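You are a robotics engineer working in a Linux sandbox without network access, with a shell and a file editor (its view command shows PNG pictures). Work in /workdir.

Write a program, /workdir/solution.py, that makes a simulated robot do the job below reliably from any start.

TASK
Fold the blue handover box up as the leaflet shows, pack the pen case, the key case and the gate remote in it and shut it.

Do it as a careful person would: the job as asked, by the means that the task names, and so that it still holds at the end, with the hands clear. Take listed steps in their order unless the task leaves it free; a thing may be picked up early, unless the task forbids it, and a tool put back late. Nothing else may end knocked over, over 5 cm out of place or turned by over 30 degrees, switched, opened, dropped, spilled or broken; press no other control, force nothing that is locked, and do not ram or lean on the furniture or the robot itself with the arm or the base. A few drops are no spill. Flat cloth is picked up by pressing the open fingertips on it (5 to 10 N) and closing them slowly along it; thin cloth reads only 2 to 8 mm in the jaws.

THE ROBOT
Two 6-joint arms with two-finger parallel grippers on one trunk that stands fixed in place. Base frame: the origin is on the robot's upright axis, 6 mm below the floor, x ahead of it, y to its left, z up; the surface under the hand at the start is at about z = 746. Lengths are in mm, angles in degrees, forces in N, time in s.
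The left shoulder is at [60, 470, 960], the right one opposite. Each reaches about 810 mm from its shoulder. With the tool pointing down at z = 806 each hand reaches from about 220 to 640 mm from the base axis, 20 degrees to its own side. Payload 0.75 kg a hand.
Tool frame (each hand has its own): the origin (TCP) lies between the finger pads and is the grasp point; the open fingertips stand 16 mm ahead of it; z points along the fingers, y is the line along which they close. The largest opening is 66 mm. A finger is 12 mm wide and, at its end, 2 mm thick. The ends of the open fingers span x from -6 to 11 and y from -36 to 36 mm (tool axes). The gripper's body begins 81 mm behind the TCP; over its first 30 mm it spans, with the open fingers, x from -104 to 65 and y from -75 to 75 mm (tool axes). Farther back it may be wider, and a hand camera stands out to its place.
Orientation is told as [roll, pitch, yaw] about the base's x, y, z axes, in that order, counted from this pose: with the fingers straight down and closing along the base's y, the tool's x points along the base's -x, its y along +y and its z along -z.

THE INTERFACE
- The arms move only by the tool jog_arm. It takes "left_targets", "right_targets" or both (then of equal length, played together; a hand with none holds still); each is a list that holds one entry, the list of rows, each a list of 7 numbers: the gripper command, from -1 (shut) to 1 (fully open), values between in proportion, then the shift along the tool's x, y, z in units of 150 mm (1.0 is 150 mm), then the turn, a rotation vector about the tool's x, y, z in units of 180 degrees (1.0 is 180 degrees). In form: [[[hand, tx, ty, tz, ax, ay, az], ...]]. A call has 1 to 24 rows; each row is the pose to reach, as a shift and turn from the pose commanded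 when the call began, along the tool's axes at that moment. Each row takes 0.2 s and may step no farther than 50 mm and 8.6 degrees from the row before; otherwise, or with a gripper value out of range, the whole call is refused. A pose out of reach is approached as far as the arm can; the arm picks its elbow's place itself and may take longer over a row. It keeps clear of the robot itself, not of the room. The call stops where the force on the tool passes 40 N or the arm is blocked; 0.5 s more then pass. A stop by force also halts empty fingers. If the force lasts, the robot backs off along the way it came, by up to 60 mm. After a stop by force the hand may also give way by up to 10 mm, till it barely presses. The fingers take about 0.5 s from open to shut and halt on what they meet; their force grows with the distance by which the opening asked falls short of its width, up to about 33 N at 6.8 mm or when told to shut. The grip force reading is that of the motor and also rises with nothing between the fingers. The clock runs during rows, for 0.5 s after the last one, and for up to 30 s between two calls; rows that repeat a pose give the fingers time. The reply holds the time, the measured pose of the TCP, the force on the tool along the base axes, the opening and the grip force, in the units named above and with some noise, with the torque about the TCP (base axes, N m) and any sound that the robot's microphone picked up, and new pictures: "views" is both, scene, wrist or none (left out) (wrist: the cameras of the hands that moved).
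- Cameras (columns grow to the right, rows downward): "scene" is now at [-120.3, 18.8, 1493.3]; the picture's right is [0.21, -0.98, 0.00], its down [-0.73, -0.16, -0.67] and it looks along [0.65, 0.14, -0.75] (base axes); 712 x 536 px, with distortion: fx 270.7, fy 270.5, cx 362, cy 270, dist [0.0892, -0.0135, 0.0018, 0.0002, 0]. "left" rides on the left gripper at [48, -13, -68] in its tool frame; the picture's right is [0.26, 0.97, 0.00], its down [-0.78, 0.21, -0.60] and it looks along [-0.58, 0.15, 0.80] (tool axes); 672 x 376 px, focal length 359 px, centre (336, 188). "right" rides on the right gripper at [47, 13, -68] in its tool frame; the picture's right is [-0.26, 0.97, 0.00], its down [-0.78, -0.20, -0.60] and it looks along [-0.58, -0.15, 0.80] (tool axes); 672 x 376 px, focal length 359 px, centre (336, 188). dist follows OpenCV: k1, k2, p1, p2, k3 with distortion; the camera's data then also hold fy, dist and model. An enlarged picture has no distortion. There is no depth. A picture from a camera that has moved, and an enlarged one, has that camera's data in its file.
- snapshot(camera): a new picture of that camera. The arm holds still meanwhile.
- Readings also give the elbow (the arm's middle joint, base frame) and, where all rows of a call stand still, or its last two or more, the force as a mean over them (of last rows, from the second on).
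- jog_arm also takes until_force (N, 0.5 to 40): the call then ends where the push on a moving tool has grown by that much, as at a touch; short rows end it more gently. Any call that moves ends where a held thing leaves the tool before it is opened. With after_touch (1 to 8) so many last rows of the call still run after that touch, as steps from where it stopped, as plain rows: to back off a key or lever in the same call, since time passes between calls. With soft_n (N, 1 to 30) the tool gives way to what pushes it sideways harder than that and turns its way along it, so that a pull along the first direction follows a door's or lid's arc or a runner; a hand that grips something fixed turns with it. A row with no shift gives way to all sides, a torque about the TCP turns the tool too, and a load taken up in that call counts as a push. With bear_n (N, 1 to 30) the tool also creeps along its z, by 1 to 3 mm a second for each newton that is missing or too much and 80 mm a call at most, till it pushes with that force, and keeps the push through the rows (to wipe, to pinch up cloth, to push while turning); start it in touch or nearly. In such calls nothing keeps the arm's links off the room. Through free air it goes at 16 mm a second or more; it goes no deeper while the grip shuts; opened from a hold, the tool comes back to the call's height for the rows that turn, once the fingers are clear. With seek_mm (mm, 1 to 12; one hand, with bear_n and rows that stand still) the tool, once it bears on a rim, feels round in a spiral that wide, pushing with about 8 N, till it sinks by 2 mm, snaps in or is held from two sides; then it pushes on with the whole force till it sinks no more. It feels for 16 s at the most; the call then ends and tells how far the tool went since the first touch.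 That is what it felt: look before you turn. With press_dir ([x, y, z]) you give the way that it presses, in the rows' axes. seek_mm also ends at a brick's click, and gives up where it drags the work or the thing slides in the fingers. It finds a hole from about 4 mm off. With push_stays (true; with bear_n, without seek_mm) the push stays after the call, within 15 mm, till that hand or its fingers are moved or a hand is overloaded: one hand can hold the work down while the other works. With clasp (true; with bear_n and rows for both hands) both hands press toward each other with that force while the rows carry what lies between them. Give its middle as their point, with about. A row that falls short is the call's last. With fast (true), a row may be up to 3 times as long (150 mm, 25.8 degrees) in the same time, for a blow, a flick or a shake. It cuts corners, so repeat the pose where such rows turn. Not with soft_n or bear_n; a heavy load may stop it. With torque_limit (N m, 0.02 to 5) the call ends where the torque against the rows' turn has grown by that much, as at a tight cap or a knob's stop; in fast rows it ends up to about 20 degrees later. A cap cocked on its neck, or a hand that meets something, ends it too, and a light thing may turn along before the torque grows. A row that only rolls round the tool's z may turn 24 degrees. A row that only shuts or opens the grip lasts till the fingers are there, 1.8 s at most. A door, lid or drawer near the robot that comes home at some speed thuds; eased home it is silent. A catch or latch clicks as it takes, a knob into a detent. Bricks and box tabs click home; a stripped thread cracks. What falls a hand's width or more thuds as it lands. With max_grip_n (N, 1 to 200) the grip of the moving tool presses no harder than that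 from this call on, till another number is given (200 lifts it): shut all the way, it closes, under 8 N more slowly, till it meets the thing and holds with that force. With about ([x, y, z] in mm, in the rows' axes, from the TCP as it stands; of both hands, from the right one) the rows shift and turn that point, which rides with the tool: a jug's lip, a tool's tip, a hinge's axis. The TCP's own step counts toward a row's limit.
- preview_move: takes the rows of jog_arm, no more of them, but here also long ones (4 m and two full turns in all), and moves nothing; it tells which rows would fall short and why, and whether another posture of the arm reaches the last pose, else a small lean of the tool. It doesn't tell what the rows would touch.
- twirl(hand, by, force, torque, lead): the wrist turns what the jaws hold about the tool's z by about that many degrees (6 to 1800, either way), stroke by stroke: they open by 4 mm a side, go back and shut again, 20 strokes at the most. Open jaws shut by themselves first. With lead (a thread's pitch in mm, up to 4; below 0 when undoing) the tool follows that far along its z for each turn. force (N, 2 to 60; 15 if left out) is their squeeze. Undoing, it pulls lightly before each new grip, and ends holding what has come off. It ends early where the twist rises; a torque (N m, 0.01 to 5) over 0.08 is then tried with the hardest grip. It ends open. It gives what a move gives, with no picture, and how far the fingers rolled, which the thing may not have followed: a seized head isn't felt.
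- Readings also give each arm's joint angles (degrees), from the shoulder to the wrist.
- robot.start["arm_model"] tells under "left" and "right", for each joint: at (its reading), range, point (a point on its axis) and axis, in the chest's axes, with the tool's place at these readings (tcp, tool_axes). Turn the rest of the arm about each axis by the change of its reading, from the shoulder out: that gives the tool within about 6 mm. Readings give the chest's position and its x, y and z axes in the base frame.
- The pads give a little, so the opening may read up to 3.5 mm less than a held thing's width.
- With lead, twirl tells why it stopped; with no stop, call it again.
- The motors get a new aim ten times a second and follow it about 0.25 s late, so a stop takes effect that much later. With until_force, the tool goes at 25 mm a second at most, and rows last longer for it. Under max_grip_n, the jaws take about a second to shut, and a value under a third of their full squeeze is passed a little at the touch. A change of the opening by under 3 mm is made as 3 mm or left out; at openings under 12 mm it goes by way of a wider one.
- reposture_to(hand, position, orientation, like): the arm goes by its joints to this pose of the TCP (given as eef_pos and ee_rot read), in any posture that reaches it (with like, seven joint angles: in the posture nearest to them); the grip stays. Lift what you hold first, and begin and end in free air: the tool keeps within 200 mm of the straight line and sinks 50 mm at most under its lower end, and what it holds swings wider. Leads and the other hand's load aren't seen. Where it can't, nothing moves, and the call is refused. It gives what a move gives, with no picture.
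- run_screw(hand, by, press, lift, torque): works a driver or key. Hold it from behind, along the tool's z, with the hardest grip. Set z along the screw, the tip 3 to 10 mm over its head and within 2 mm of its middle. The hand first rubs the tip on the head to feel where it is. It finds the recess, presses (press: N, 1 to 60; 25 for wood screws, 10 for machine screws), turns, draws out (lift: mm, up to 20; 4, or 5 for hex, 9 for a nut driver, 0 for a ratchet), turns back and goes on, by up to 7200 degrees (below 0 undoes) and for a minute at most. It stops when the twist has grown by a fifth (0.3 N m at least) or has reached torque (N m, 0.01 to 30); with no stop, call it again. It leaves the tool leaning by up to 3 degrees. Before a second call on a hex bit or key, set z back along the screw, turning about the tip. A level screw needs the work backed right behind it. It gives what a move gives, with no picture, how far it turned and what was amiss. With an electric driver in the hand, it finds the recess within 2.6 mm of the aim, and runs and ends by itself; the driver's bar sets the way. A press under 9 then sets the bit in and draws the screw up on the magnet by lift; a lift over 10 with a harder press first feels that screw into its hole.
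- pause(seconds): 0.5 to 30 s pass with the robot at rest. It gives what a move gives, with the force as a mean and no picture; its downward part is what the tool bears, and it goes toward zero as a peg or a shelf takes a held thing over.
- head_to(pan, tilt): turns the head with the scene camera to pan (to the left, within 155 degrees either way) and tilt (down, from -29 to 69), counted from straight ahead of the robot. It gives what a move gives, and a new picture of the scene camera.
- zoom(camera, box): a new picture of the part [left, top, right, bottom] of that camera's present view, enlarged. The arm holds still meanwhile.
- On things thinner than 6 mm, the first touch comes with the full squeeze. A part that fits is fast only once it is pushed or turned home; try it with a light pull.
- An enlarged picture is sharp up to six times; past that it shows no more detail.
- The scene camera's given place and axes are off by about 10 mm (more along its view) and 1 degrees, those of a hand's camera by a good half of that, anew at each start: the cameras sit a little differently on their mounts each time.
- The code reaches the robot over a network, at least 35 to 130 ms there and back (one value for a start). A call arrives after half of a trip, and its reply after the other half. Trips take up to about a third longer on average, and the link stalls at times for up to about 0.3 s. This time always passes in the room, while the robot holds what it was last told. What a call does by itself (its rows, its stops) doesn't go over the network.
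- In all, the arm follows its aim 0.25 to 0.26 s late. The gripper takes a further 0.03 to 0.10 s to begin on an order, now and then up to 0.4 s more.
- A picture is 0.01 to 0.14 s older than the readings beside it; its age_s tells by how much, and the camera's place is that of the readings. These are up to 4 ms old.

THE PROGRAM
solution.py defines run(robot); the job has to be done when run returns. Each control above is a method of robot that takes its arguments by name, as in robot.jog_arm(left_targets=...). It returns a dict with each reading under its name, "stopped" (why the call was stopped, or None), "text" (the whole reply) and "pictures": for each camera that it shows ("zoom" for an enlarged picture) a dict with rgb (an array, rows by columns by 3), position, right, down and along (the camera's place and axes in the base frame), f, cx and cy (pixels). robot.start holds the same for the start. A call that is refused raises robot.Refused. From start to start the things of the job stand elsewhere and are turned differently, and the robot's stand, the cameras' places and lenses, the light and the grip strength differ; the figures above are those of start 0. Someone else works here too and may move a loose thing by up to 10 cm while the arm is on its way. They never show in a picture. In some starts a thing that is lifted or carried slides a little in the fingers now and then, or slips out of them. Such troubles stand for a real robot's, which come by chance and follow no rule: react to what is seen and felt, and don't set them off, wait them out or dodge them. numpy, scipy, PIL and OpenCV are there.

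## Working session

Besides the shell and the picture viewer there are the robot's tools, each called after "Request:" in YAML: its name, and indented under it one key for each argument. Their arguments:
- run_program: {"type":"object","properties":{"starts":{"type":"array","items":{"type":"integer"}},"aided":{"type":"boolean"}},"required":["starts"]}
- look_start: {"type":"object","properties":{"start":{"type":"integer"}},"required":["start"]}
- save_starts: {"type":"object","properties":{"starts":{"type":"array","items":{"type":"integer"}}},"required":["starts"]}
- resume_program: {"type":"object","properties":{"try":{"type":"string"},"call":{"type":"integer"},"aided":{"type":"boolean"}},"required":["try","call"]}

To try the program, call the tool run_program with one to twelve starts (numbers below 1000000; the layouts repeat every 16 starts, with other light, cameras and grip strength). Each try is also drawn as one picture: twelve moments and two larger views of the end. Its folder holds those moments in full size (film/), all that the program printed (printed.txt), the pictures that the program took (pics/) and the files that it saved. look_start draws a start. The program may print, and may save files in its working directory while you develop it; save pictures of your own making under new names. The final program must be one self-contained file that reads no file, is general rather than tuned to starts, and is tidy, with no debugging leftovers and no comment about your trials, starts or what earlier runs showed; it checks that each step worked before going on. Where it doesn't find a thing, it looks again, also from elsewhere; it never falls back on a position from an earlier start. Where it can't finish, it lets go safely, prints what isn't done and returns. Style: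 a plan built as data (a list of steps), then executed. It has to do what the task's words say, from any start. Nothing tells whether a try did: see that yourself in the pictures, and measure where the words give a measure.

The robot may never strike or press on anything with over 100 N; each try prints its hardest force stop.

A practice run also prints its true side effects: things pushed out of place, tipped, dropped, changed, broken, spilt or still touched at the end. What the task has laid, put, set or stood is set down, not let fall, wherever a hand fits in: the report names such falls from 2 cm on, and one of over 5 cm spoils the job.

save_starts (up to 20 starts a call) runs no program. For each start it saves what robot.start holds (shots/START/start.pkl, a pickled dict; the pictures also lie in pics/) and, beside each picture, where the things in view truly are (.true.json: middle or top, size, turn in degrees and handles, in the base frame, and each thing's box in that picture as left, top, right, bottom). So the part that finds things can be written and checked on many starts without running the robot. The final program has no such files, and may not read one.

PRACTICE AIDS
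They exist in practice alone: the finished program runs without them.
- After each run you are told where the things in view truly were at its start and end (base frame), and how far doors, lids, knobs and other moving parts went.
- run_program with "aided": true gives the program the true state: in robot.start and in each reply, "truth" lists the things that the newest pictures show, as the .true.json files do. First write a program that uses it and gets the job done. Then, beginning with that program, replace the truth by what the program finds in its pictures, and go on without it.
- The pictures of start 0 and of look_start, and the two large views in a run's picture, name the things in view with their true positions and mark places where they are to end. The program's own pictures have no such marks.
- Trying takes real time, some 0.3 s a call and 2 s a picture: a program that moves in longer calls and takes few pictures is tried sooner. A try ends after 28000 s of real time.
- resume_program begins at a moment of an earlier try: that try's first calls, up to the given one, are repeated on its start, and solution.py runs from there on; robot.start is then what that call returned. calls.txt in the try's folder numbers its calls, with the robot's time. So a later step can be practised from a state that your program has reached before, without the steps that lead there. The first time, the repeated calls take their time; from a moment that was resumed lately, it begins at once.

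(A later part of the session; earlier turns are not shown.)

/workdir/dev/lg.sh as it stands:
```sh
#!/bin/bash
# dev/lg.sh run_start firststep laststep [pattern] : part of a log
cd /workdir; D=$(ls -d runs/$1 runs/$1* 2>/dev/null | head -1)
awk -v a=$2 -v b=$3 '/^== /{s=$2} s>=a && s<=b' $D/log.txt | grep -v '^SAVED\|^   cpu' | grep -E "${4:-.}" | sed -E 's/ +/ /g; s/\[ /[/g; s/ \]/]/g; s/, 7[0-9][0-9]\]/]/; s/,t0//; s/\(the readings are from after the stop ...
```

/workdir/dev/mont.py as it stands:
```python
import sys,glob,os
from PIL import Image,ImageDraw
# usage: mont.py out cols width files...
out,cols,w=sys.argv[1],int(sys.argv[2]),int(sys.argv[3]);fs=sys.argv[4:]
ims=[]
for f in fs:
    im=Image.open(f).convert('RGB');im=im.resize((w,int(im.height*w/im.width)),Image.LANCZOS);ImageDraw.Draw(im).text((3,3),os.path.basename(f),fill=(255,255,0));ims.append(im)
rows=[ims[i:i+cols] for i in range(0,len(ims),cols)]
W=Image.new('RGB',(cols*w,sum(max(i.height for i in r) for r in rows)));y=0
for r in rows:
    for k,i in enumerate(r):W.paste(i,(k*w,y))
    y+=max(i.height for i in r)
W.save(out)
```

```bash
cd /workdir && cat src/i_run.py; bash dev/lg.sh 096_start22 22 23 '.' | cut -c1-260 | head -70
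```

```text
# ---------------------------------------------------------------- the plan

PLAN = [
    ("find the flat blank", find_the_blank),
    ("find the tray and the leaflet's stand", map_the_table),
    ("calibrate the left hand", calibrate, "left"),
    ("calibrate the right hand", calibrate, "right"),
    ("choose the side to begin with", order_sides),
    ("raise the first side", raise_side, 0),
    ("crease the first side well", overbend_side, 0),
    ("raise the second side", raise_side, 1),
    ("crease the second side well", overbend_side, 1),
    ("turn in the left back ear", turn_ear_in, ("back ear", -1), 84, 152),
    ("turn in the left front ear", turn_ear_in, ("front ear", -1), 80, 146),
    ("turn in the right front ear", turn_ear_in, ("front ear", 1), 80, 146),
    ("turn in the right back ear", turn_ear_in, ("back ear", 1), 84, 152),
    ("set the right side upright again", straighten_side, 1),
    ("raise the front wall", raise_front),
    ("crease the front wall's top", bend_top),
    ("roll the inner wall over into its slots", lock_front),
    ("square the left back ear", turn_ear_in, ("back ear", -1), 83, 146),
    ("square the right back ear", turn_ear_in, ("back ear", 1), 83, 146),
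    ("raise the back wall", raise_back),
    ("fold in the lid's left wing", fold_wing, -1),
    ("crease the left wing well", nip_wing, -1),
    ("fold in the lid's right wing", fold_wing, 1),
    ("crease the right wing well", nip_wing, 1),
    ("fold in the lid's flap", fold_flap),
    ("pack the pen case", pack, PEN_CASE),
    ("pack the key case", pack, KEY_CASE),
    ("pack the gate remote", pack, REMOTE),
    ("see that all three lie in the box", pack, PEN_CASE, KEY_CASE, REMOTE),
    ("shut the lid", shut_lid),
]


def let_go(cell):
    """Free both hands from whatever they hold or touch, and take them away."""
    cell.hold = None
    for arm in sorted(cell.arms, key=lambda arm: -arm.tip()[2]):
        for _ in range(3):
            try:
                arm.recover()
                if arm.tip()[2] < cell.table + 220:
                    if arm.grip == 0 and arm.opening > 25:
                        arm.move(shift(Z * (cell.table + 12 - arm.tip()[2])) @ arm.target, pace=5)
                    arm.jaws(min(OPEN, arm.opening + 12), 3)
                    arm.withdraw(60)
                cell.park(arm)
                break
            except (Trouble, cell.robot.Refused) as trouble:
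                print(f"While letting go: {trouble}")


def carry_out(cell, what, step, *arguments):
    """Do one step of the plan, beginning it afresh after trouble. Returns whether it is done."""
    for _ in range(6):
        try:
            step(cell, *arguments)
            return True
        except (Trouble, cell.robot.Refused) as trouble:
            print(f"While trying to {what}: {trouble}")
            troubled(cell)  #DEV
            let_go(cell)
    return False


def run(robot):
    cell = Cell(robot)
    for number, entry in enumerate(PLAN):
        if not carry_out(cell, *entry):
            print("Not done:", "; ".join(what for what, *_ in PLAN[number:]))
            return
    print("The box is folded, packed and shut.")
== 22 fold in the lid's right wing
[663] look 497/594 [387. 88.] -7 B=33.7 flap=-10.6(-7.9) RW=-1.6
 plan 0.2 [387. 88.] 3 [0.0, 0.0]
[671] look 510/595 [386. 88.] 5 
 stroke left 72 1 0 0.0
[675] clamp tip [121.6 219.9 92.3] F [2.5 0.8 2.4] w 1.9 32.6 B~34.8 RW=-1.4
[678] turned tip [61.3 208. 110.] F [0.4 -1.3 3.5] w 1.9 32.8 flap=-14.6 RW=145.6
[682] look 502/598 [388. 88.] 5 B=32.0 flap=-9.7(-7.9) RW=87.6(86.2)
== 23 crease the right wing well
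[683] look 500/597 [388. 88.] 5 B=32.0 flap=-9.9(-7.9) RW=87.6(86.2)
 plan 0.6 [418. 88.] 35 [0.0, 0.0]
[689] look 527/604 [409. 86.] 35 
 stroke left 126.0 -1 0 0.0
[695] nipped tip [71.2 202.8 85.9] F [2.1 2.1 -2.5] w 14.3 1.1 B~33.4 RW=114.7
[698] look 521/604 [402. 86.] 38 B=33.7 flap=-8.5(-7.9) RW=87.1(86.2)
 plan 0.3 [432. 86.] 38 [0.0, 0.0]
[706] look 513/602 [446. 83.] 35 
 stroke left 133.0 -1 0 2.1
[712] nipped tip [71.3 201.5 87.9] F [1.5 0.8 -3.8] w 11.7 1.2 B~34.9 RW=103.2
[715] look 528/603 [442. 81.] 38 B=34.4 flap=-8.8(-7.8) RW=87.3(86.2)
 plan 0.2 [427. 81.] 38 [0.0, 0.0]
[723] look 529/604 [421. 88.] 36 
 stroke left 126.0 -1 0 0.1
[729] nipped tip [70.5 199.7 89.4] F [1.8 1.8 0.3] w 10.4 4.7 RW=131.2
[732] look 528/603 [421. 86.] 37 B=33.9 flap=-7.8(-7.8) RW=86.5(86.2)
While trying to crease the right wing well: the wing leans out
[733] trouble tip [127.3 284. 108.4] F [-1.4 -0.7 -3.5] w 60.7 0.0 RW=86.2
[746] look 581/690 [423. 55.] 29 B=33.5 flap=-9.2(-7.8) RW=87.4(86.1)
 plan 0.2 [438. 55.] 39 [0.0, 0.0]
 stroke right -30 1 0 0.0
[754] clamp tip [-6.8 -76.3 17.6] F [-1.8 0. 2.] w 8.2 32.6 I=89.8
[756] look 512/612 [442. 54.] 39 RW=84.2
 stroke left 126.0 -1 0 0.0
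[763] nipped tip [72.9 199.1 89.9] F [1.7 1.7 -3.3] w 14.6 1.0 box[448, 61],42,t1 RW=107.9
[766] look 498/605 [441. 53.] 41 B=32.5 flap=-5.7(-7.8) RW=82.4(86.2)
 plan 0.0 [441. 53.] 41 [0.0, 0.0]
[767] look 499/607 [441. 53.] 41 
 stroke left 126.0 -1 0 0.0
 TXT 770 stopped in row 11 (left hand): the held thing left the tool
[773] nipped tip [69.3 201.7 84.3] F [-0.8 3.6 3.7] w 11.0 4.3 box[447, 60],43,t1 RW=136.0
[776] look 519/607 [437. 52.] 43 B=32.7 flap=-7.5(-7.8) RW=85.8(86.2)
 plan 0.0 [437. 52.] 43 [0.0, 0.0]
[777] look 518/606 [437. 52.] 42 
 stroke left 126.0 -1 0 0.0
 TXT 782 stopped in row 11 (left hand): the held thing left the tool
[785] nipped tip [71.3 203.4 83.7] F [-0.6 2.5 3.3] w 13.4 0.7 box[443, 59],45,t1 RW=138.6
[788] look 517/599 [434. 51.] 44 B=33.2 flap=-9.4(-7.7) RW=89.0(88.0)
While trying to crease the right wing well: the wing leans out
[789] trouble tip [136.1 281.6 103.6] F [0.5 -0.3 -5.2] w 60.9 0.0 box[444, 60],44,t1 RW=88.0
[802] look 574/696 [433. 52.] 43 B=33.8 flap=-7.0(-7.7) RW=89.0(88.0)
 plan 0.0 [433. 52.] 43 [0.0, 0.0]
 stroke right -30 1 0 0.0
[814] clamp tip [-5.9 -76.6 16.6] F [1.7 0.8 0.4] w 8.2 33.1 T=90.0
[815] look 521/609 [435. 50.] 43 
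 stroke left 126.0 -1 0 0.0
[821] nipped tip [69.2 198.9 88.8] F [1.2 1.2 -3.7] w 12.8 4.1 RW=140.0
[824] look 517/600 [432. 50.] 45 B=34.5 flap=-8.4(-7.7) RW=89.1(88.0)
 plan 0.1 [432. 50.] 45 [0.0, 0.0]
[825] look 526/600 [432. 50.] 45 
 stroke left 126.0 -1 0 0.0
 TXT 828 stopped in row 11 (left hand): the held thing left the tool
[831] nipped tip [66. 199.8 88.3] F [0.9 3.9 3.1] w 11.2 3.6 RW=149.6
[834] look 517/600 [430. 48.] 47 B=35.0 flap=-8.9(-7.7) RW=89.2(88.0)
 plan 0.2 [445. 48.] 47 [0.0, 0.0]
[843] look 531/609 [449. 52.] 43 
 stroke left 126.0 -1 0 0.0
 TXT 847 stopped in row 11 (left hand): the held thing left the tool
 TXT 848 stopped in row 1 (left hand): the held thing left the tool
[851] nipped tip [66.7 198.4 89.5] F [0.5 2.1 0.1] w 10.1 1.8 I=90.9 RW=122.6
[854] look 510/600 [443. 49.] 47 B=35.3 flap=-7.7(-7.7) RW=89.1(88.0)
```

```bash
cd /workdir && cat dev/dbg.py | head -150; ls runs/096_start22/my | tail -40
```

```text
import sys,pickle,time,glob
np.set_printoptions(suppress=True,linewidth=220,precision=1)
TN={'left side':('side',-1),'right side':('side',1),'left front ear':('front ear',-1),'right front ear':('front ear',1),'left back ear':('back ear',-1),'right back ear':('back ear',1),'front wall':'front','wall top':'top','inner wall':'inner','back wall':'back','lid':'lid','lid flap':'flap','left lid wing':('wing',-1),'right lid wing':('wing',1)}
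SH={('side',-1):'L',('side',1):'R',('front ear',-1):'LF',('front ear',1):'RF',('back ear',-1):'LB',('back ear',1):'RB','front':'F','top':'T','inner':'I','back':'B','lid':'lid','flap':'flap',('wing',-1):'LW',('wing',1):'RW'}
VERBOSE=0
class Spy:
    """Development wrapper: logs extra reply text, keeps the newest truth."""
    def __init__(s,robot):
        s._r=robot;s.start=robot.start;s.Refused=robot.Refused;s.n=0;s.folds={};s.seen={};s.box=None;s.clock=0;s.things={};s._truth(robot.start)
        sys.stdout=open('log.txt','w',buffering=1)
    def _truth(s,r):
        if r.get('truth'):
            s.seen={TN[t['name'][18:]]:t['now'] for t in r['truth'] if t['name'][18:] in TN};s.folds.update(s.seen)
            s.things.update({t['name']:t for t in r['truth']});s.box=s.things.get('blue handover box')
    def __getattr__(s,k):
        def f(**kw):
            r=getattr(s._r,k)(**kw);s.n+=1;s._truth(r);s.clock=r.get('clock',s.clock)
            if k in('jog_arm','reposture_to','pause'):
                for l in r['text'].split('\n'):
                    if not l.startswith(('left_','right_','chest','head','clock','left joints','right joints','stops so far')):print('  TXT',s.n,l[:260])
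            return r
        return f
    def tr(s,all=False):
        if not s.box:return ''
        old=s.__dict__.setdefault('old',{});ks=[k for k in SH if k in s.folds and (all or abs(s.folds[k]-old.get(k,0))>.9)];old.update({k:s.folds[k] for k in ks})
        return f"box{[int(v) for v in s.box['centre']]},{s.box['yaw']:.0f},t{s.box['tilt']} "+' '.join(f"{SH[k]}{'=' if k in s.seen else '~'}{s.folds[k]:.1f}" for k in ks)
def note(cell,tag,arm=None,finger=0,pic=None):
    r=cell.robot;arm=arm or cell.left;B=inverse(cell.box.T)
    if pic and 'w' in pic: draw(cell,cell.hand_view(arm),tag)
    if pic and 's' in pic: draw(cell,cell.close_up(apply(cell.box.T,[(x,y,z) for x in(-130,130) for y in ((-140,140) if 'l' not in pic else (-100,300)) for z in (0,70 if 'h' not in pic else 200)])),tag)
    if pic and 'o' in pic:
        o=cell.left if arm is cell.right else cell.right;v=View(r.start['pictures'].get(o.side) or dict(rgb=np.zeros((2,2,3)),f=359,cx=336,cy=188),o.tool@o.mount);c=v.project(arm.tip(-finger));k=70
        draw(cell,View(r.zoom(camera=o.side,box=[int(v) for v in np.clip([c[0]-k,c[1]-k*.6,c[0]+k,c[1]+k*.6],0,[672,376]*2)])['pictures']['zoom'],v.T),tag)
    print(f'[{r.n} {r.clock:.0f}s] {tag}','tip',apply(B,arm.tip(finger)),'F',B[:3,:3]@arm.force,'w',arm.opening,arm.reply[arm.side+'_finger_force'],r.tr())
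CELL=[None]
import io
class _P(pickle.Pickler):
    def persistent_id(s,o):
        if isinstance(o,Spy):return 'robot'
        if isinstance(o,type) and globals().get(o.__name__) is o and o.__name__ in('Cell','Arm','Box','Hold','Stroke','Stance'):return o.__name__
def save(cell,tag):
    r=cell.robot
    with open(f'state_{tag}.pkl','wb') as f:_P(f).dump((cell,r.n,r.folds,r.things))
    print(f'SAVED {tag} at call {r.n}')
def load(robot,path):
    class U(pickle.Unpickler):
        def persistent_load(s,k):return robot if k=='robot' else globals()[k]
    cell,n,f,t=U(open('/workdir/runs/'+path,'rb')).load();robot.n=n;robot.folds={**f,**robot.folds};robot.things={**t,**robot.things};CELL[0]=cell
    if 'left_eef_pos' in robot.start:cell.left.hear(robot.start)
    cell.map_robot()
    return cell
def troubled(cell):
    r=cell.robot;r.troubles=r.__dict__.get('troubles',0)+1;note(cell,'trouble',None,0,'slh')
    if r.troubles>MAXT:raise Exception('too many troubles')
MAXT=12
def sighted(cell,item,view,camera,score,T):
    import os;os.makedirs('my',exist_ok=True);r=cell.robot;im=np.ascontiguousarray(view.picture['rgb'][...,::-1])
    cv2.polylines(im,[cv2.convexHull(view.project(apply(T,item.solid)).astype(np.int32))],True,(0,255,0),1)
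    name=f"my/{r.n:04d}_item";pickle.dump((view.picture,view.T,view.hidden>0,item.name,cell.white[camera],T),open(name+'.pkl','wb'));cv2.imwrite(name+'.png',im)
    t=r.things.get(item.name);L=inverse(cell.box.T)@T
    print(f'[{r.n}] sight',item.name,camera,round(score,2),*((T[:3,3],round(wrap(heading(T[:,1]),180)),'inbox',L[:2,3],'true',t and (np.add(t['centre'],cell.right.base).round(),t['yaw'])) if score>.35 else ()))
def play_plan(robot,cell=None,first=0,last=99):
    cell=CELL[0]=cell or Cell(robot)
    for i,e in enumerate(PLAN):
        if first<=i<=last:
            t=time.process_time();print(f'== {i}',e[0])
            ok=carry_out(cell,*e);print(f'   cpu {time.process_time()-t:.0f} clock {robot.clock:.0f}',robot.tr())
            if not ok:print('NOT DONE');return
            save(cell,str(i))
    print('ALL DONE',robot.tr(1))
def draw(cell,view,tag,box=None):
    import os;os.makedirs('my',exist_ok=True);r=cell.robot;box=box or cell.box
    name=f"my/{r.n:03d}_{tag.replace(' ','_')}";pickle.dump((view.picture,view.T,box.T,box.folds,r.folds,r.box,[(a.tool,a.opening,a.joints()) for a in(cell.left,cell.right)]),open(name+'.pkl','wb'))
    im=np.ascontiguousarray(view.picture['rgb'][...,::-1])
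    for T,o in zip(box.frames().values(),OUTLINES):
        for a,b in zip(o,np.roll(o,-1,0)):
            n=int(norm(b-a)/5)+2
            for p in view.project(apply(T,np.c_[np.linspace(a,b,n),np.full(n,1.5)])):
                if np.abs(p).max()<2000:cv2.circle(im,(int(p[0]*8),int(p[1]*8)),4,(0,255,255),-1,cv2.LINE_AA,3)
    cv2.imwrite(name+'.png',im)
def servo_log(a,options):
    with open('servo.pkl','ab') as f:
        q=a.joints();P,A,T=a.links(q);F=a.force;M=np.array(a.reply[a.side+'_torque'])
        pickle.dump(dict(n=a.robot.n,side=a.side,cmd=a.angles(a.command),q=q,aim=a.aim,way=a.way,load=a.load(q),tau=np.cross(A,T[:3,3]-P)@F/1000+A@M,F=F,M=M,opt=options,stopped=a.reply['stopped']),f)
def experiment(f):
    def run(robot):
        robot=Spy(robot)
        try: f(robot)
        except Exception:
            import traceback;print(traceback.format_exc()[-700:])
        robot.head_to(pan=120,tilt=0)
    return run
def true_box(things,folds):
    """Box from truth (pivots and centre), in the true base frame."""
    b=things['blue handover box'];P=[(None,vec(0,0,0),b['centre'])]
    for t in things.values():
        k=TN.get(t['name'][18:])
        if k in('front','back','top','inner','lid','flap') or k and k[0]=='side':P.append((PANELS[k][0],vec(*PANELS[k][1],0),t['pivot']))
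        if k:P.append((k,vec(*(OUTLINES[NAMES.index(k)].min(0)+OUTLINES[NAMES.index(k)].max(0))/2,0),t['centre']))
    mk=lambda x:Box(pose(spin(Z*x[3]),x[:3])).folded(folds)
    def f(x):
        F=mk(x).frames();return np.concatenate([apply(F[k or 'floor'],p)-q for k,p,q in P]+[[x[3]-b['yaw']]])
    return mk(least_squares(f,[*b['centre'],b['yaw']],loss='soft_l1',f_scale=.5).x)
def sync(cell,show=True):
    r=cell.robot;r.things={};r.snapshot(camera='scene');fixB(r);tb=true_box(r.things,r.folds)
    if not hasattr(cell,'W'):cell.W=cell.box.T@inverse(tb.T)
    T=cell.W@tb.T;T[2,3]=cell.box.T[2,3];cell.box=Box(T,tb.folds)
    if show:print(f'[{r.n}] sync',r.tr())
def fixB(r):
    t=r.things.get('blue handover box lid')
    if t and 'back' not in r.seen:
        c=spin(Z*-r.box['yaw'])@(np.array(t['centre'])-r.box['centre']);L=r.folds['lid']
        r.folds['back']=round(heading(vec(c[1]-79,c[2]))-heading(vec(51.5+74*cos(L),74*sin(L))),1)
def paint(v,box):
    im=np.ascontiguousarray(v.picture['rgb'][...,::-1])
    e=Edges(v,box);m=e.misses(4)
    for p,k in zip(e.pixels[::2],m[::2]):cv2.circle(im,(int(p[0]*8),int(p[1]*8)),6,(0,255,0) if abs(k)<1.8 else (0,0,255),-1,cv2.LINE_AA,3)
    return im
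def looked(cell,view,box,loose,seen):
    import os;os.makedirs('my',exist_ok=True);r=cell.robot;e=Edges(view,box);g=np.abs(e.misses(3))<1.8
    name=f"my/{r.n:04d}";pickle.dump((view.picture,view.T,view.hidden>0,cell.box.T,cell.box.folds,loose,dict(r.folds)),open(name+'.pkl','wb'));cv2.imwrite(name+'.png',paint(view,box))
    if loose is None and seen:return
    print(f'[{r.n} {r.clock:.0f}s] look','' if seen else 'FAILED',f'{g.sum()}/{len(g)}',box.T[:2,3].round(),round(heading(box.T[:,0])),' '.join(f"{SH[k]}={box.folds[k]:.1f}"+(f"({r.folds[k]:.1f})" if k in r.seen else '') for k in SH if k in (loose or ()) or k in r.seen and abs(r.folds[k]-box.folds[k])>5 or abs(box.folds[k]-cell.box.folds[k])>3))
def which(robot,paths):
    class U(pickle.Unpickler):
        def persistent_load(s,k):return robot if k=='robot' else globals()[k]
    def d(p):
        r=U(open('/workdir/runs/'+p,'rb')).load()[0].left.reply
        return sum(norm(np.subtract(r[k],robot.start[k])) for k in('left_eef_pos','right_eef_pos','clock') if k in robot.start)
    return min(paths,key=d)
def resume(robot,*items):
    """items: (run, step, last)"""
    P={f'{r}/state_{s}.pkl':(s,l) for r,s,l in items};p=which(robot,P);print('RESUME',p)
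    play_plan(robot,load(robot,p),P[p][0]+1,P[p][1])
0983.pkl
0983.png
0986.pkl
0986.png
0992.pkl
0992.png
1021.pkl
1021.png
640_nipped.pkl
640_nipped.png
659_nipped.pkl
659_nipped.png
695_nipped.pkl
695_nipped.png
712_nipped.pkl
712_nipped.png
729_nipped.pkl
729_nipped.png
733_trouble.pkl
733_trouble.png
763_nipped.pkl
763_nipped.png
773_nipped.pkl
773_nipped.png
785_nipped.pkl
785_nipped.png
789_trouble.pkl
789_trouble.png
821_nipped.pkl
821_nipped.png
831_nipped.pkl
831_nipped.png
851_nipped.pkl
851_nipped.png
855_trouble.pkl
855_trouble.png
887_nipped.pkl
887_nipped.png
896_nipped.pkl
896_nipped.png
```

```bash
cd /workdir && rm -f pics/m.png; python3 dev/mont.py pics/m.png 3 640 runs/096_start22/my/{640,659,695,712,729,831}_nipped.png; bash dev/lg.sh 096_start22 20 21 '.' | cut -c1-260
```

```text
== 20 fold in the lid's left wing
[615] look 389/474 [366. 121.] 16 B=34.9 flap=-3.7(1.4) LW=-6.1
 plan 0.4 [366. 106.] -4 [0.0, 0.0]
[618] look 422/498 [367. 107.] -4 flap=-4.0(1.4)
 stroke left -72 -1 0 0.0
[621] clamp tip [-120.6 217.6 99.1] F [1.5 0.5 1.] w 1.9 33.5 B~36.6 flap=1.3 LW=-4.9
[624] turned tip [-65. 204.1 115.8] F [-5. 0.1 1.] w 1.9 33.2 flap=-18.9 LW=145.4
[628] look 499/594 [369. 105.] -4 B=34.7 flap=-9.7(-8.0) LW=87.0(86.1)
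== 21 crease the left wing well
[629] look 498/594 [369. 105.] -4 B=34.7 flap=-9.6(-8.0) LW=87.0(86.1)
 plan 0.2 [384. 105.] -4 [0.0, 0.0]
[632] look 497/583 [383. 107.] -4 
 stroke left -126.0 1 0 0.0
 TXT 637 stopped in row 11 (left hand): the held thing left the tool
[640] nipped tip [-64.8 195.3 93.7] F [1.5 0.2 -7.] w 12.8 3.9 box[406, 111],-8,t1 LW=125.1
[643] look 469/592 [396. 101.] -8 B=32.6 flap=-7.7(-7.9) LW=88.4(86.1)
 plan 0.3 [396. 86.] -8 [0.0, 0.0]
[653] look 498/596 [385. 89.] -5 
 stroke left -126.0 1 0 0.0
[659] nipped tip [-67.1 198.5 87.1] F [0.9 0.2 -5.5] w 11.0 3.8 LW=157.5
[662] look 495/587 [387. 88.] -7 B=32.4 flap=-9.5(-7.9) LW=92.2(91.3)
```

View /workdir/pics/m.png

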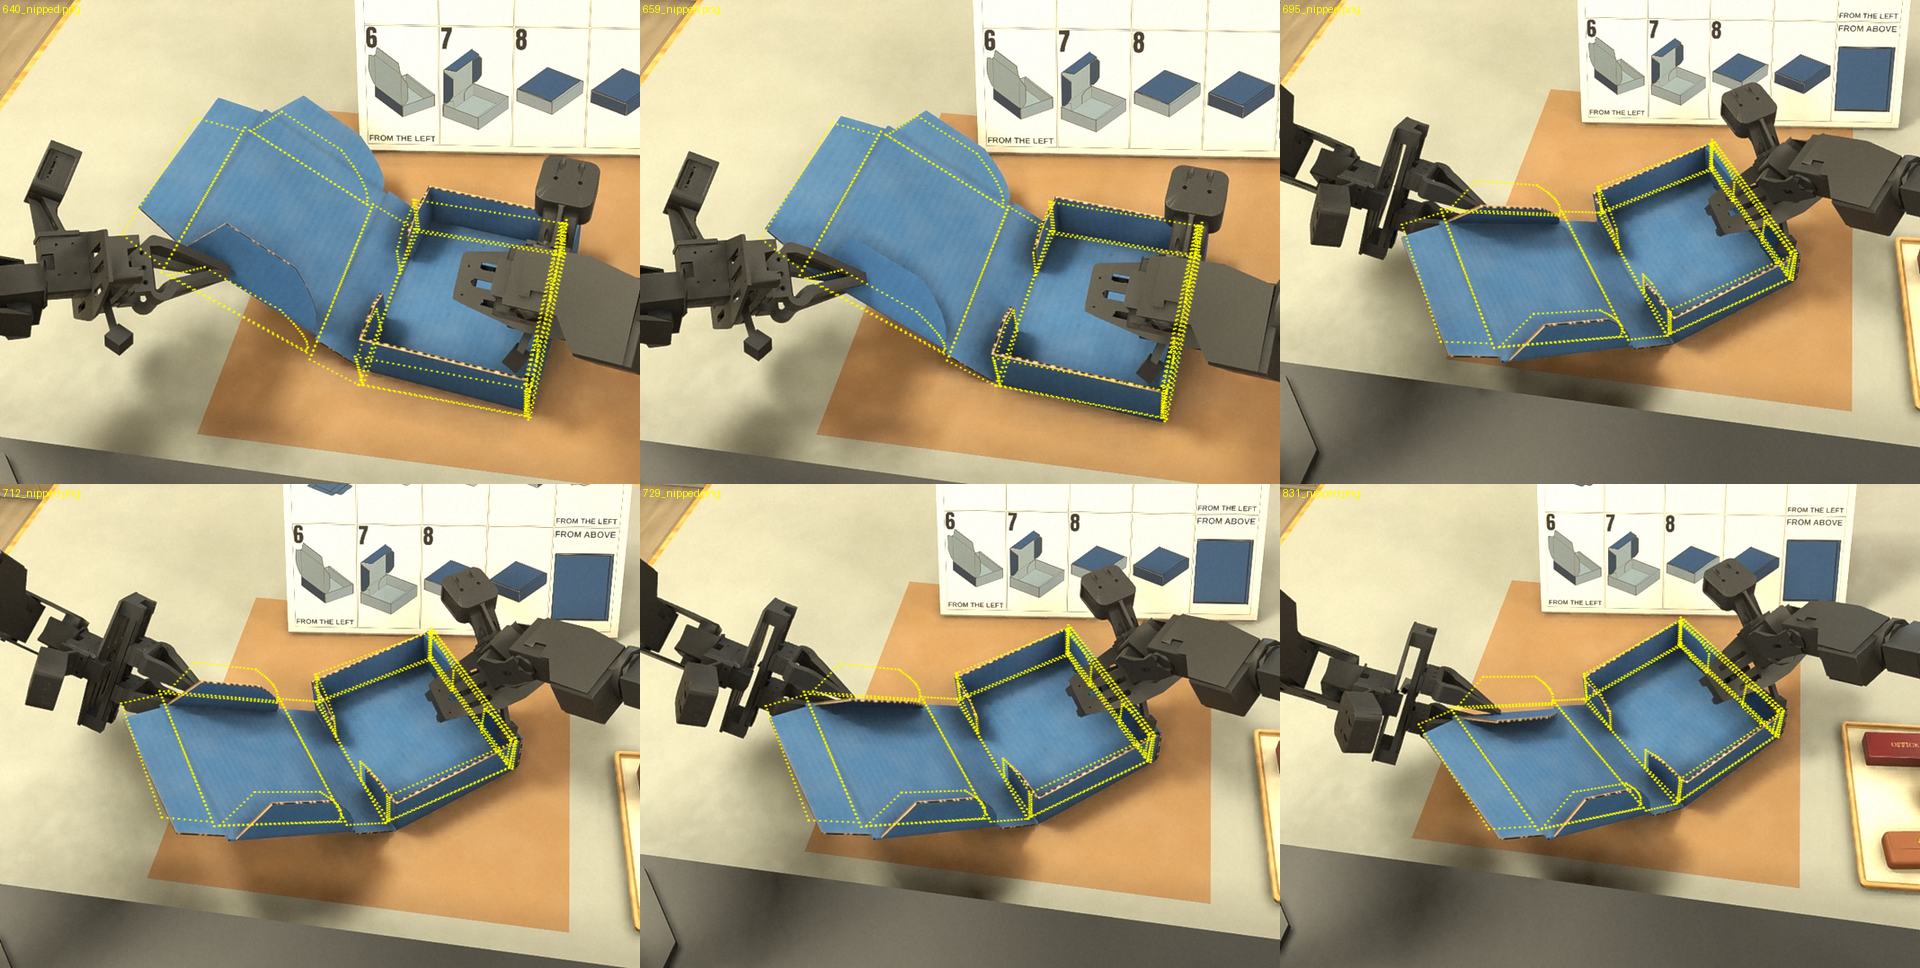

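```bash
cd /workdir && BOX=1 bash dev/lg.sh 096_start19 22 23 '.' | cut -c1-240 | head -40; echo; BOX=1 bash dev/lg.sh 096_start1 10 11 '.' | cut -c1-240 | head -40
```

```text
== 22 fold in the lid's right wing
[848] look 549/574 [406. 66.] -24 B=27.0 flap=-7.8(-4.7) RW=-1.5
 plan 0.5 [406. 66.] 6 [0.0, 0.0]
[854] look 574/611 [393. 65.] 9 
 stroke left 72 1 0 0.0
[858] clamp tip [121.1 231. 73.1] F [1.6 1.7 1.6] w 1.9 30.1 box[406, 72],10 RW=-1.1
[861] turned tip [62.5 224.2 90.2] F [-0.2 -1.1 2.7] w 1.9 30.0 box[405, 73],10 lid=-2.5 flap=-16.6 RW=145.1
[865] look 578/612 [393. 66.] 9 B=25.7 flap=-7.4(-6.1) RW=87.0(85.9)
== 23 crease the right wing well
[866] look 575/612 [393. 66.] 9 B=25.7 flap=-7.4(-6.1) RW=87.0(85.9)
 plan 0.2 [378. 66.] 19 [0.0, 0.0]
[870] look 583/623 [377. 66.] 19 
 stroke left 126.0 -1 0 0.0
[876] nipped tip [72. 214.1 70.1] F [3.9 0.9 -2.7] w 12.2 3.3 box[386, 72],23 B~26.9 RW=128.8
[879] look 568/612 [372. 66.] 22 B=25.3 flap=-7.8(-6.0) RW=86.8(85.9)
 plan 0.0 [372. 66.] 22 [0.0, 0.0]
[880] look 571/614 [372. 66.] 22 
 stroke left 126.0 -1 0 0.0
[889] nipped tip [67.1 212.6 66.6] F [0.3 -0.5 -3.5] w 11.5 0.0 box[390, 67],21 B~32.5 lid=-37.6 flap=-3.3 RW=85.7
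[892] look FAILED 350/615 [378. 60.] 21 B=27.7 flap=18.1(-3.3) RW=119.1(85.7)
[895] look FAILED 333/614 [378. 60.] 20 B=27.2(32.5) flap=8.6 RW=117.9
[897] look FAILED 328/621 [378. 60.] 20 B=26.1(32.5) flap=-11.3 RW=115.7
While trying to crease the right wing well: the box does not look as it should
[898] trouble tip [172.9 453.4 297.9] F [1.7 -0.5 -1.2] w 65.9 0.1 box[390, 67],21 
[905] look FAILED 414/723 [377. 60.] 21 B=27.7 lid=-1.7(-37.5) flap=8.3(-3.3) RW=118.2(85.7)
[906] look FAILED 414/723 [377. 60.] 20 B=27.6 lid=-1.6(-37.5) flap=8.5(-3.3) RW=118.1(85.7)
[908] look FAILED 415/723 [377. 60.] 20 B=27.6 lid=-1.6(-37.5) flap=8.5(-3.3) RW=118.1(85.7)
While trying to crease the right wing well: the box does not look as it should
[909] trouble tip [174.7 446.5 297.9] F [2. -0.3 -0.1] w 65.9 0.0 box[390, 67],21 T~86.1
[910] look FAILED 416/723 [377. 60.] 20 B=27.6 lid=-1.6(-37.5) flap=8.7(-3.3) RW=118.1(85.7)
[911] look FAILED 415/723 [377. 60.] 20 B=27.7 lid=-1.7(-37.5) flap=8.1(-3.3) RW=118.2(85.7)
[913] look FAILED 415/723 [377. 60.] 20 B=27.6 lid=-1.6(-37.5) flap=8.6(-3.3) RW=118.1(85.7)
While trying to crease the right wing well: the box does not look as it should
[914] trouble tip [174.7 446.5 297.9] F [2. -0.3 -0.1] w 65.9 0.0 box[390, 67],21 
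[915] look FAILED 415/723 [377. 60.] 20 B=27.6 lid=-1.6(-37.5) flap=8.5(-3.3) RW=118.1(85.7)
[916] look FAILED 416/723 [377. 60.] 20 B=27.5 lid=-1.5(-37.5) flap=8.6(-3.3) RW=118.0(85.7)
[918] look FAILED 415/723 [377. 60.] 20 B=27.6 lid=-1.5(-37.5) flap=8.6(-3.3) RW=118.1(85.7)
While trying to crease the right wing well: the box does not look as it should
[919] trouble tip [174.7 446.5 297.9] F [2. -0.3 -0.1] w 65.9 0.0 box[390, 67],21 
[920] look FAILED 415/723 [377. 60.] 20 B=27.6 lid=-1.6(-37.5) flap=8.5(-3.3) RW=118.1(85.7)

== 10 turn in the left front ear
[362] look 426/448 [450. 128.] 49 L=75.3(76.0) LF=-7.9(-7.4)
 ear plan 6 76 40 7.9
 plan 1.1 [495. 173.] -1 [0.0, 0.0]
 stroke left -20.0 1 0 0.0
[367] clamp tip [-91.2 -16.6 25.1] F [-0.5 -2.8 -0.2] w 1.8 32.7 box[446, 135],50 L=92.0
[372] look 549/564 [497. 174.] -1 
 stroke left 0 1 0 0.0
[377] pressed 4.2 tip [-54.5 -84.8 2.2] F [2. -0.9 19.9] w 65.9 0.1 box[491, 180],0 L=86.2
 TXT 378 stopped in row 20 (left hand): the held thing left the tool
[380] swept tip [-56.9 -87. 2.4] F [-0.2 0.5 12.8] w 3.2 3.3 box[488, 179],0 L=91.8 LF=74.2
[383] look FAILED 405/418 [496. 175.] -1 L=85.6(86.4) LF=44.2(42.3)
[388] look 699/718 [496. 174.] -1 L=85.7 LF=42.6
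 ear plan 64 136 40 10.9
 stroke left 0 1 0 0.0
[394] pressed 9.7 tip [-66.2 -46.1 2.2] F [-2. 3. 23.4] w 65.9 0.8 box[490, 181],0 L=86.4 LF=42.3 lid~0.0
[396] swept tip [-65.2 -47. 2.2] F [6. -3.9 14.] w 3.6 0.2 box[490, 179],0 LF=134.5
[399] look 510/524 [494. 177.] -1 L=84.4(85.1) LF=79.8(79.5)
 ear plan 80 146 50 16.6
 stroke left 0 1 0 0.0
[402] pressed 22.9 tip [-66.5 -31.5 2.1] F [-5.5 6.2 21.7] w 65.9 0.3 box[488, 183],0 L=85.1 LF=79.5
[404] swept tip [-65.5 -32.8 2.3] F [4.1 -2.9 11.4] w 2.9 0.7 box[489, 181],0 LF=147.2
[407] look 546/558 [492. 177.] -2 L=83.4(84.0) LF=88.3(87.7)
== 11 turn in the right front ear
[408] look 552/565 [492. 177.] -2 R=87.1(84.5) RF=-5.5(-4.3)
 ear plan 23 96 40 8.5
 plan 2.6 [522. 222.] -72 [0.0, 0.9]
 stroke left -20.0 1 0 0.0
[417] clamp tip [-91.5 -14.7 24.8] F [-4.1 1.5 2.1] w 2.2 33.4 box[487, 183],-1 L=92.0
[423] look 498/511 [522. 223.] -72 
 stroke left 0 1 0 0.8
[428] pressed 4.6 tip [55.7 -72.2 2.2] F [0.3 0.9 21.6] w 65.2 0.8 box[516, 229],-72 L=86.5
[430] swept tip [54.1 -74.8 1.9] F [-3.4 -4.4 19.5] w 4.3 5.1 box[516, 228],-72 R=89.5 RF=88.0
[433] look FAILED 28/385 [502. 236.] -63 R=97.4(85.4) RF=-6.0(50.6)
 TXT 434 heard: thud, thud
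[435] look FAILED 0/589 [488. 240.] -77 R=81.0 RF=-6.0
[437] look FAILED 0/589 [488. 240.] -77 R=81.0 RF=-6.0
While trying to turn in the right front ear: the box does not look as it should
[438] trouble tip [-358.7 -112.2 315.1] F [0.4 4.5 1.3] w 64.4 0.1 box[378, 383, 42],154,t180 R~85.4 RF~50.6 F~-5.0 B~-1.2
[439] look FAILED 0/589 [488. 240.] -77 R=81.0 RF=-6.0
```

```bash
cd /workdir && BOX=1 bash dev/lg.sh 096_start8 16 16 '.' | cut -c1-200 | grep -v rolled | head -60
```

```text
== 16 roll the inner wall over into its slots
[405] look 587/612 [423. 80.] -5 F=7.3(9.1) T=56.9(55.6) I=18.9(17.2)
 stroke right -25 1 1 0.0
 TXT 423 stopped in row 4 (right hand): the held thing left the tool
[429] clamp tip [-19.1 -71.2 21.6] F [-2. -7.6 5.9] w 19.4 25.1 box[411, 90],-5 T=96.2 I=63.6
[431] rocked 8 tip [-19.5 -71.7 21.7] F [0. -2.6 9.6] w 18.4 22.3 box[411, 90],-5 T=90.4 I=71.7
[432] rocked 14 tip [-19.8 -71.8 21.3] F [0.5 -3.8 14.8] w 18.2 21.2 box[411, 90],-5 T=89.3 I=73.4
[433] rocked 20 tip [-20.5 -72. 20.1] F [-0.4 -5.5 18.4] w 18.0 20.9 box[411, 90],-5 T=88.0 I=75.4
[434] rocked 10 tip [-20.6 -72.5 20.1] F [-0.5 -7.1 9.5] w 17.3 18.7 box[411, 90],-5 T=84.9 I=80.0
[435] rocked 10 tip [-20.5 -72.8 19.8] F [-2.4 -7.2 9.6] w 16.9 18.3 box[411, 90],-5 T=82.9 I=83.0
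[436] rocked 10 tip [-20.6 -73. 19.4] F [-1.3 -7.5 9.7] w 16.6 16.5 box[411, 90],-5 T=81.3 I=85.4
[437] rocked 10 tip [-20.8 -72.9 19.2] F [-1.4 -6.9 8.6] w 16.4 16.1 box[411, 90],-4 I=86.7
[441] clamp tip [-20.7 -74. 19.9] F [-4.8 -10.4 0.4] w 13.9 24.0 box[411, 90],-4 R=88.5 F=89.8 T=73.2 I=97.7
[443] rocked 8 tip [-20.7 -76.5 17.7] F [-0.8 -6.9 4.8] w 8.5 26.2 box[411, 90],-4 I=107.5
[444] rocked 14 tip [-21.7 -76.5 14.8] F [1.5 -2.1 11.3] w 8.5 26.2 box[411, 90],-4 T=76.0 I=104.3
 TXT 445 heard: click, click
[445] rocked 20 tip [-23.1 -76.8 10.6] F [2.2 -0.7 11.7] w 8.5 25.5 box[411, 90],-4 T=80.2 I=100.2
[448] opened tip [-23.8 -73.4 11.4] F [-1.1 -1.9 1.5] w 26.5 0.0 box[411, 90],-4 I=99.0
[456] top tip [-18.2 -73.3 53.4] F [3.4 0.7 21.3] w 0.0 18.8 box[410, 90],-4 T=90.3 I=88.9
[470] look FAILED 485/568 [421. 79.] -5 L=90.0 R=90.0 LF=90.0 RF=90.0 F=90.0 T=90.0 I=90.0
While trying to roll the inner wall over into its slots: the front wall has not locked
[471] trouble tip [-154.2 436.9 306.4] F [3.9 1.4 1.5] w 66.1 0.0 box[410, 89],-4 
[472] look FAILED 485/568 [421. 79.] -5 L=90.0 R=90.0 LF=90.0 RF=90.0 F=90.0 T=90.0 I=90.0
[473] look 571/649 [421. 79.] -4 R=90.3 F=93.8 T=60.0 I=125.8
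 stroke left 0 -1 0 0.0
[485] look 442/512 [421. 80.] -5 LF=81.6(89.6) RF=82.1(89.6) T=60.7(90.4) I=126.6(88.8)
[494] clamp tip [-14.3 -76. 17.8] F [-2. -5.2 3.1] w 8.5 26.0 box[410, 90],-4 I=89.9
[496] rocked 8 tip [-15.2 -76. 15.3] F [-0.7 -3.6 7.3] w 8.5 25.8 box[410, 90],-4 
[498] opened tip [-14.4 -75. 15.7] F [-0.7 0. 0.9] w 26.5 0.0 box[409, 90],-4 
[503] top tip [-16.9 -73.8 53.2] F [4.6 3. 27.3] w 0.0 18.0 box[409, 90],-4 R=89.5 T=92.8 I=86.4
[513] look FAILED 487/568 [419. 80.] -4 LF=90.0 RF=90.0 F=90.0 T=90.0 I=90.0
While trying to roll the inner wall over into its slots: the front wall has not locked
[514] trouble tip [-149.2 440.4 306.4] F [4.5 -0.1 1.8] w 66.1 0.1 box[408, 91],-4 
[515] look FAILED 483/568 [419. 80.] -4 LF=90.0 RF=90.0 F=90.0 T=90.0 I=90.0
[516] look FAILED 563/652 [419. 80.] -4 F=94.2 T=45.5 I=63.4
[517] look FAILED 561/656 [419. 80.] -4 F=94.1 T=45.5 I=63.4
[519] look FAILED 564/648 [419. 80.] -4 F=93.8 T=45.8 I=63.6
While trying to roll the inner wall over into its slots: the box does not look as it should
[520] trouble tip [-155.4 437. 306.4] F [4.5 -0. 1.8] w 66.1 0.1 box[408, 91],-4 
[521] look FAILED 486/568 [419. 80.] -4 LF=90.0 RF=90.0 F=90.0 T=90.0 I=90.0
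[522] look FAILED 565/648 [419. 80.] -4 F=93.6 T=45.8 I=63.6
[523] look FAILED 565/643 [419. 80.] -4 F=93.5 T=45.9 I=63.7
[525] look FAILED 563/649 [419. 80.] -4 F=93.7 T=45.7 I=63.6
While trying to roll the inner wall over into its slots: the box does not look as it should
[526] trouble tip [-155.4 437. 306.4] F [4.5 -0. 1.8] w 66.1 0.1 box[408, 91],-4 
[527] look FAILED 488/568 [419. 80.] -4 LF=90.0 RF=90.0 F=90.0 T=90.0 I=90.0
[528] look FAILED 566/646 [419. 80.] -4 F=93.6 T=45.8 I=63.7
[529] look FAILED 567/650 [419. 80.] -4 F=93.7 T=45.8 I=63.7
[531] look FAILED 566/649 [419. 80.] -4 F=93.7 T=45.8 I=63.6
While trying to roll the inner wall over into its slots: the box does not look as it should
[532] trouble tip [-155.4 437. 306.4] F [4.5 -0. 1.8] w 66.1 0.1 box[408, 91],-4 
[533] look FAILED 487/568 [419. 80.] -4 LF=90.0 RF=90.0 F=90.0 T=90.0 I=90.0
[534] look FAILED 566/649 [419. 80.] -4 F=93.8 T=45.8 I=63.6
[535] look FAILED 563/646 [419. 80.] -4 F=93.5 T=45.8 I=63.7
[537] look FAILED 565/645 [419. 80.] -4 F=93.6 T=45.8 I=63.7
While trying to roll the inner wall over into its slots: the box does not look as it should
[538] trouble tip [-155.4 437. 306.4] F [4.5 -0. 1.8] w 66.1 0.1 box[408, 91],-4 
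NOT DONE
```

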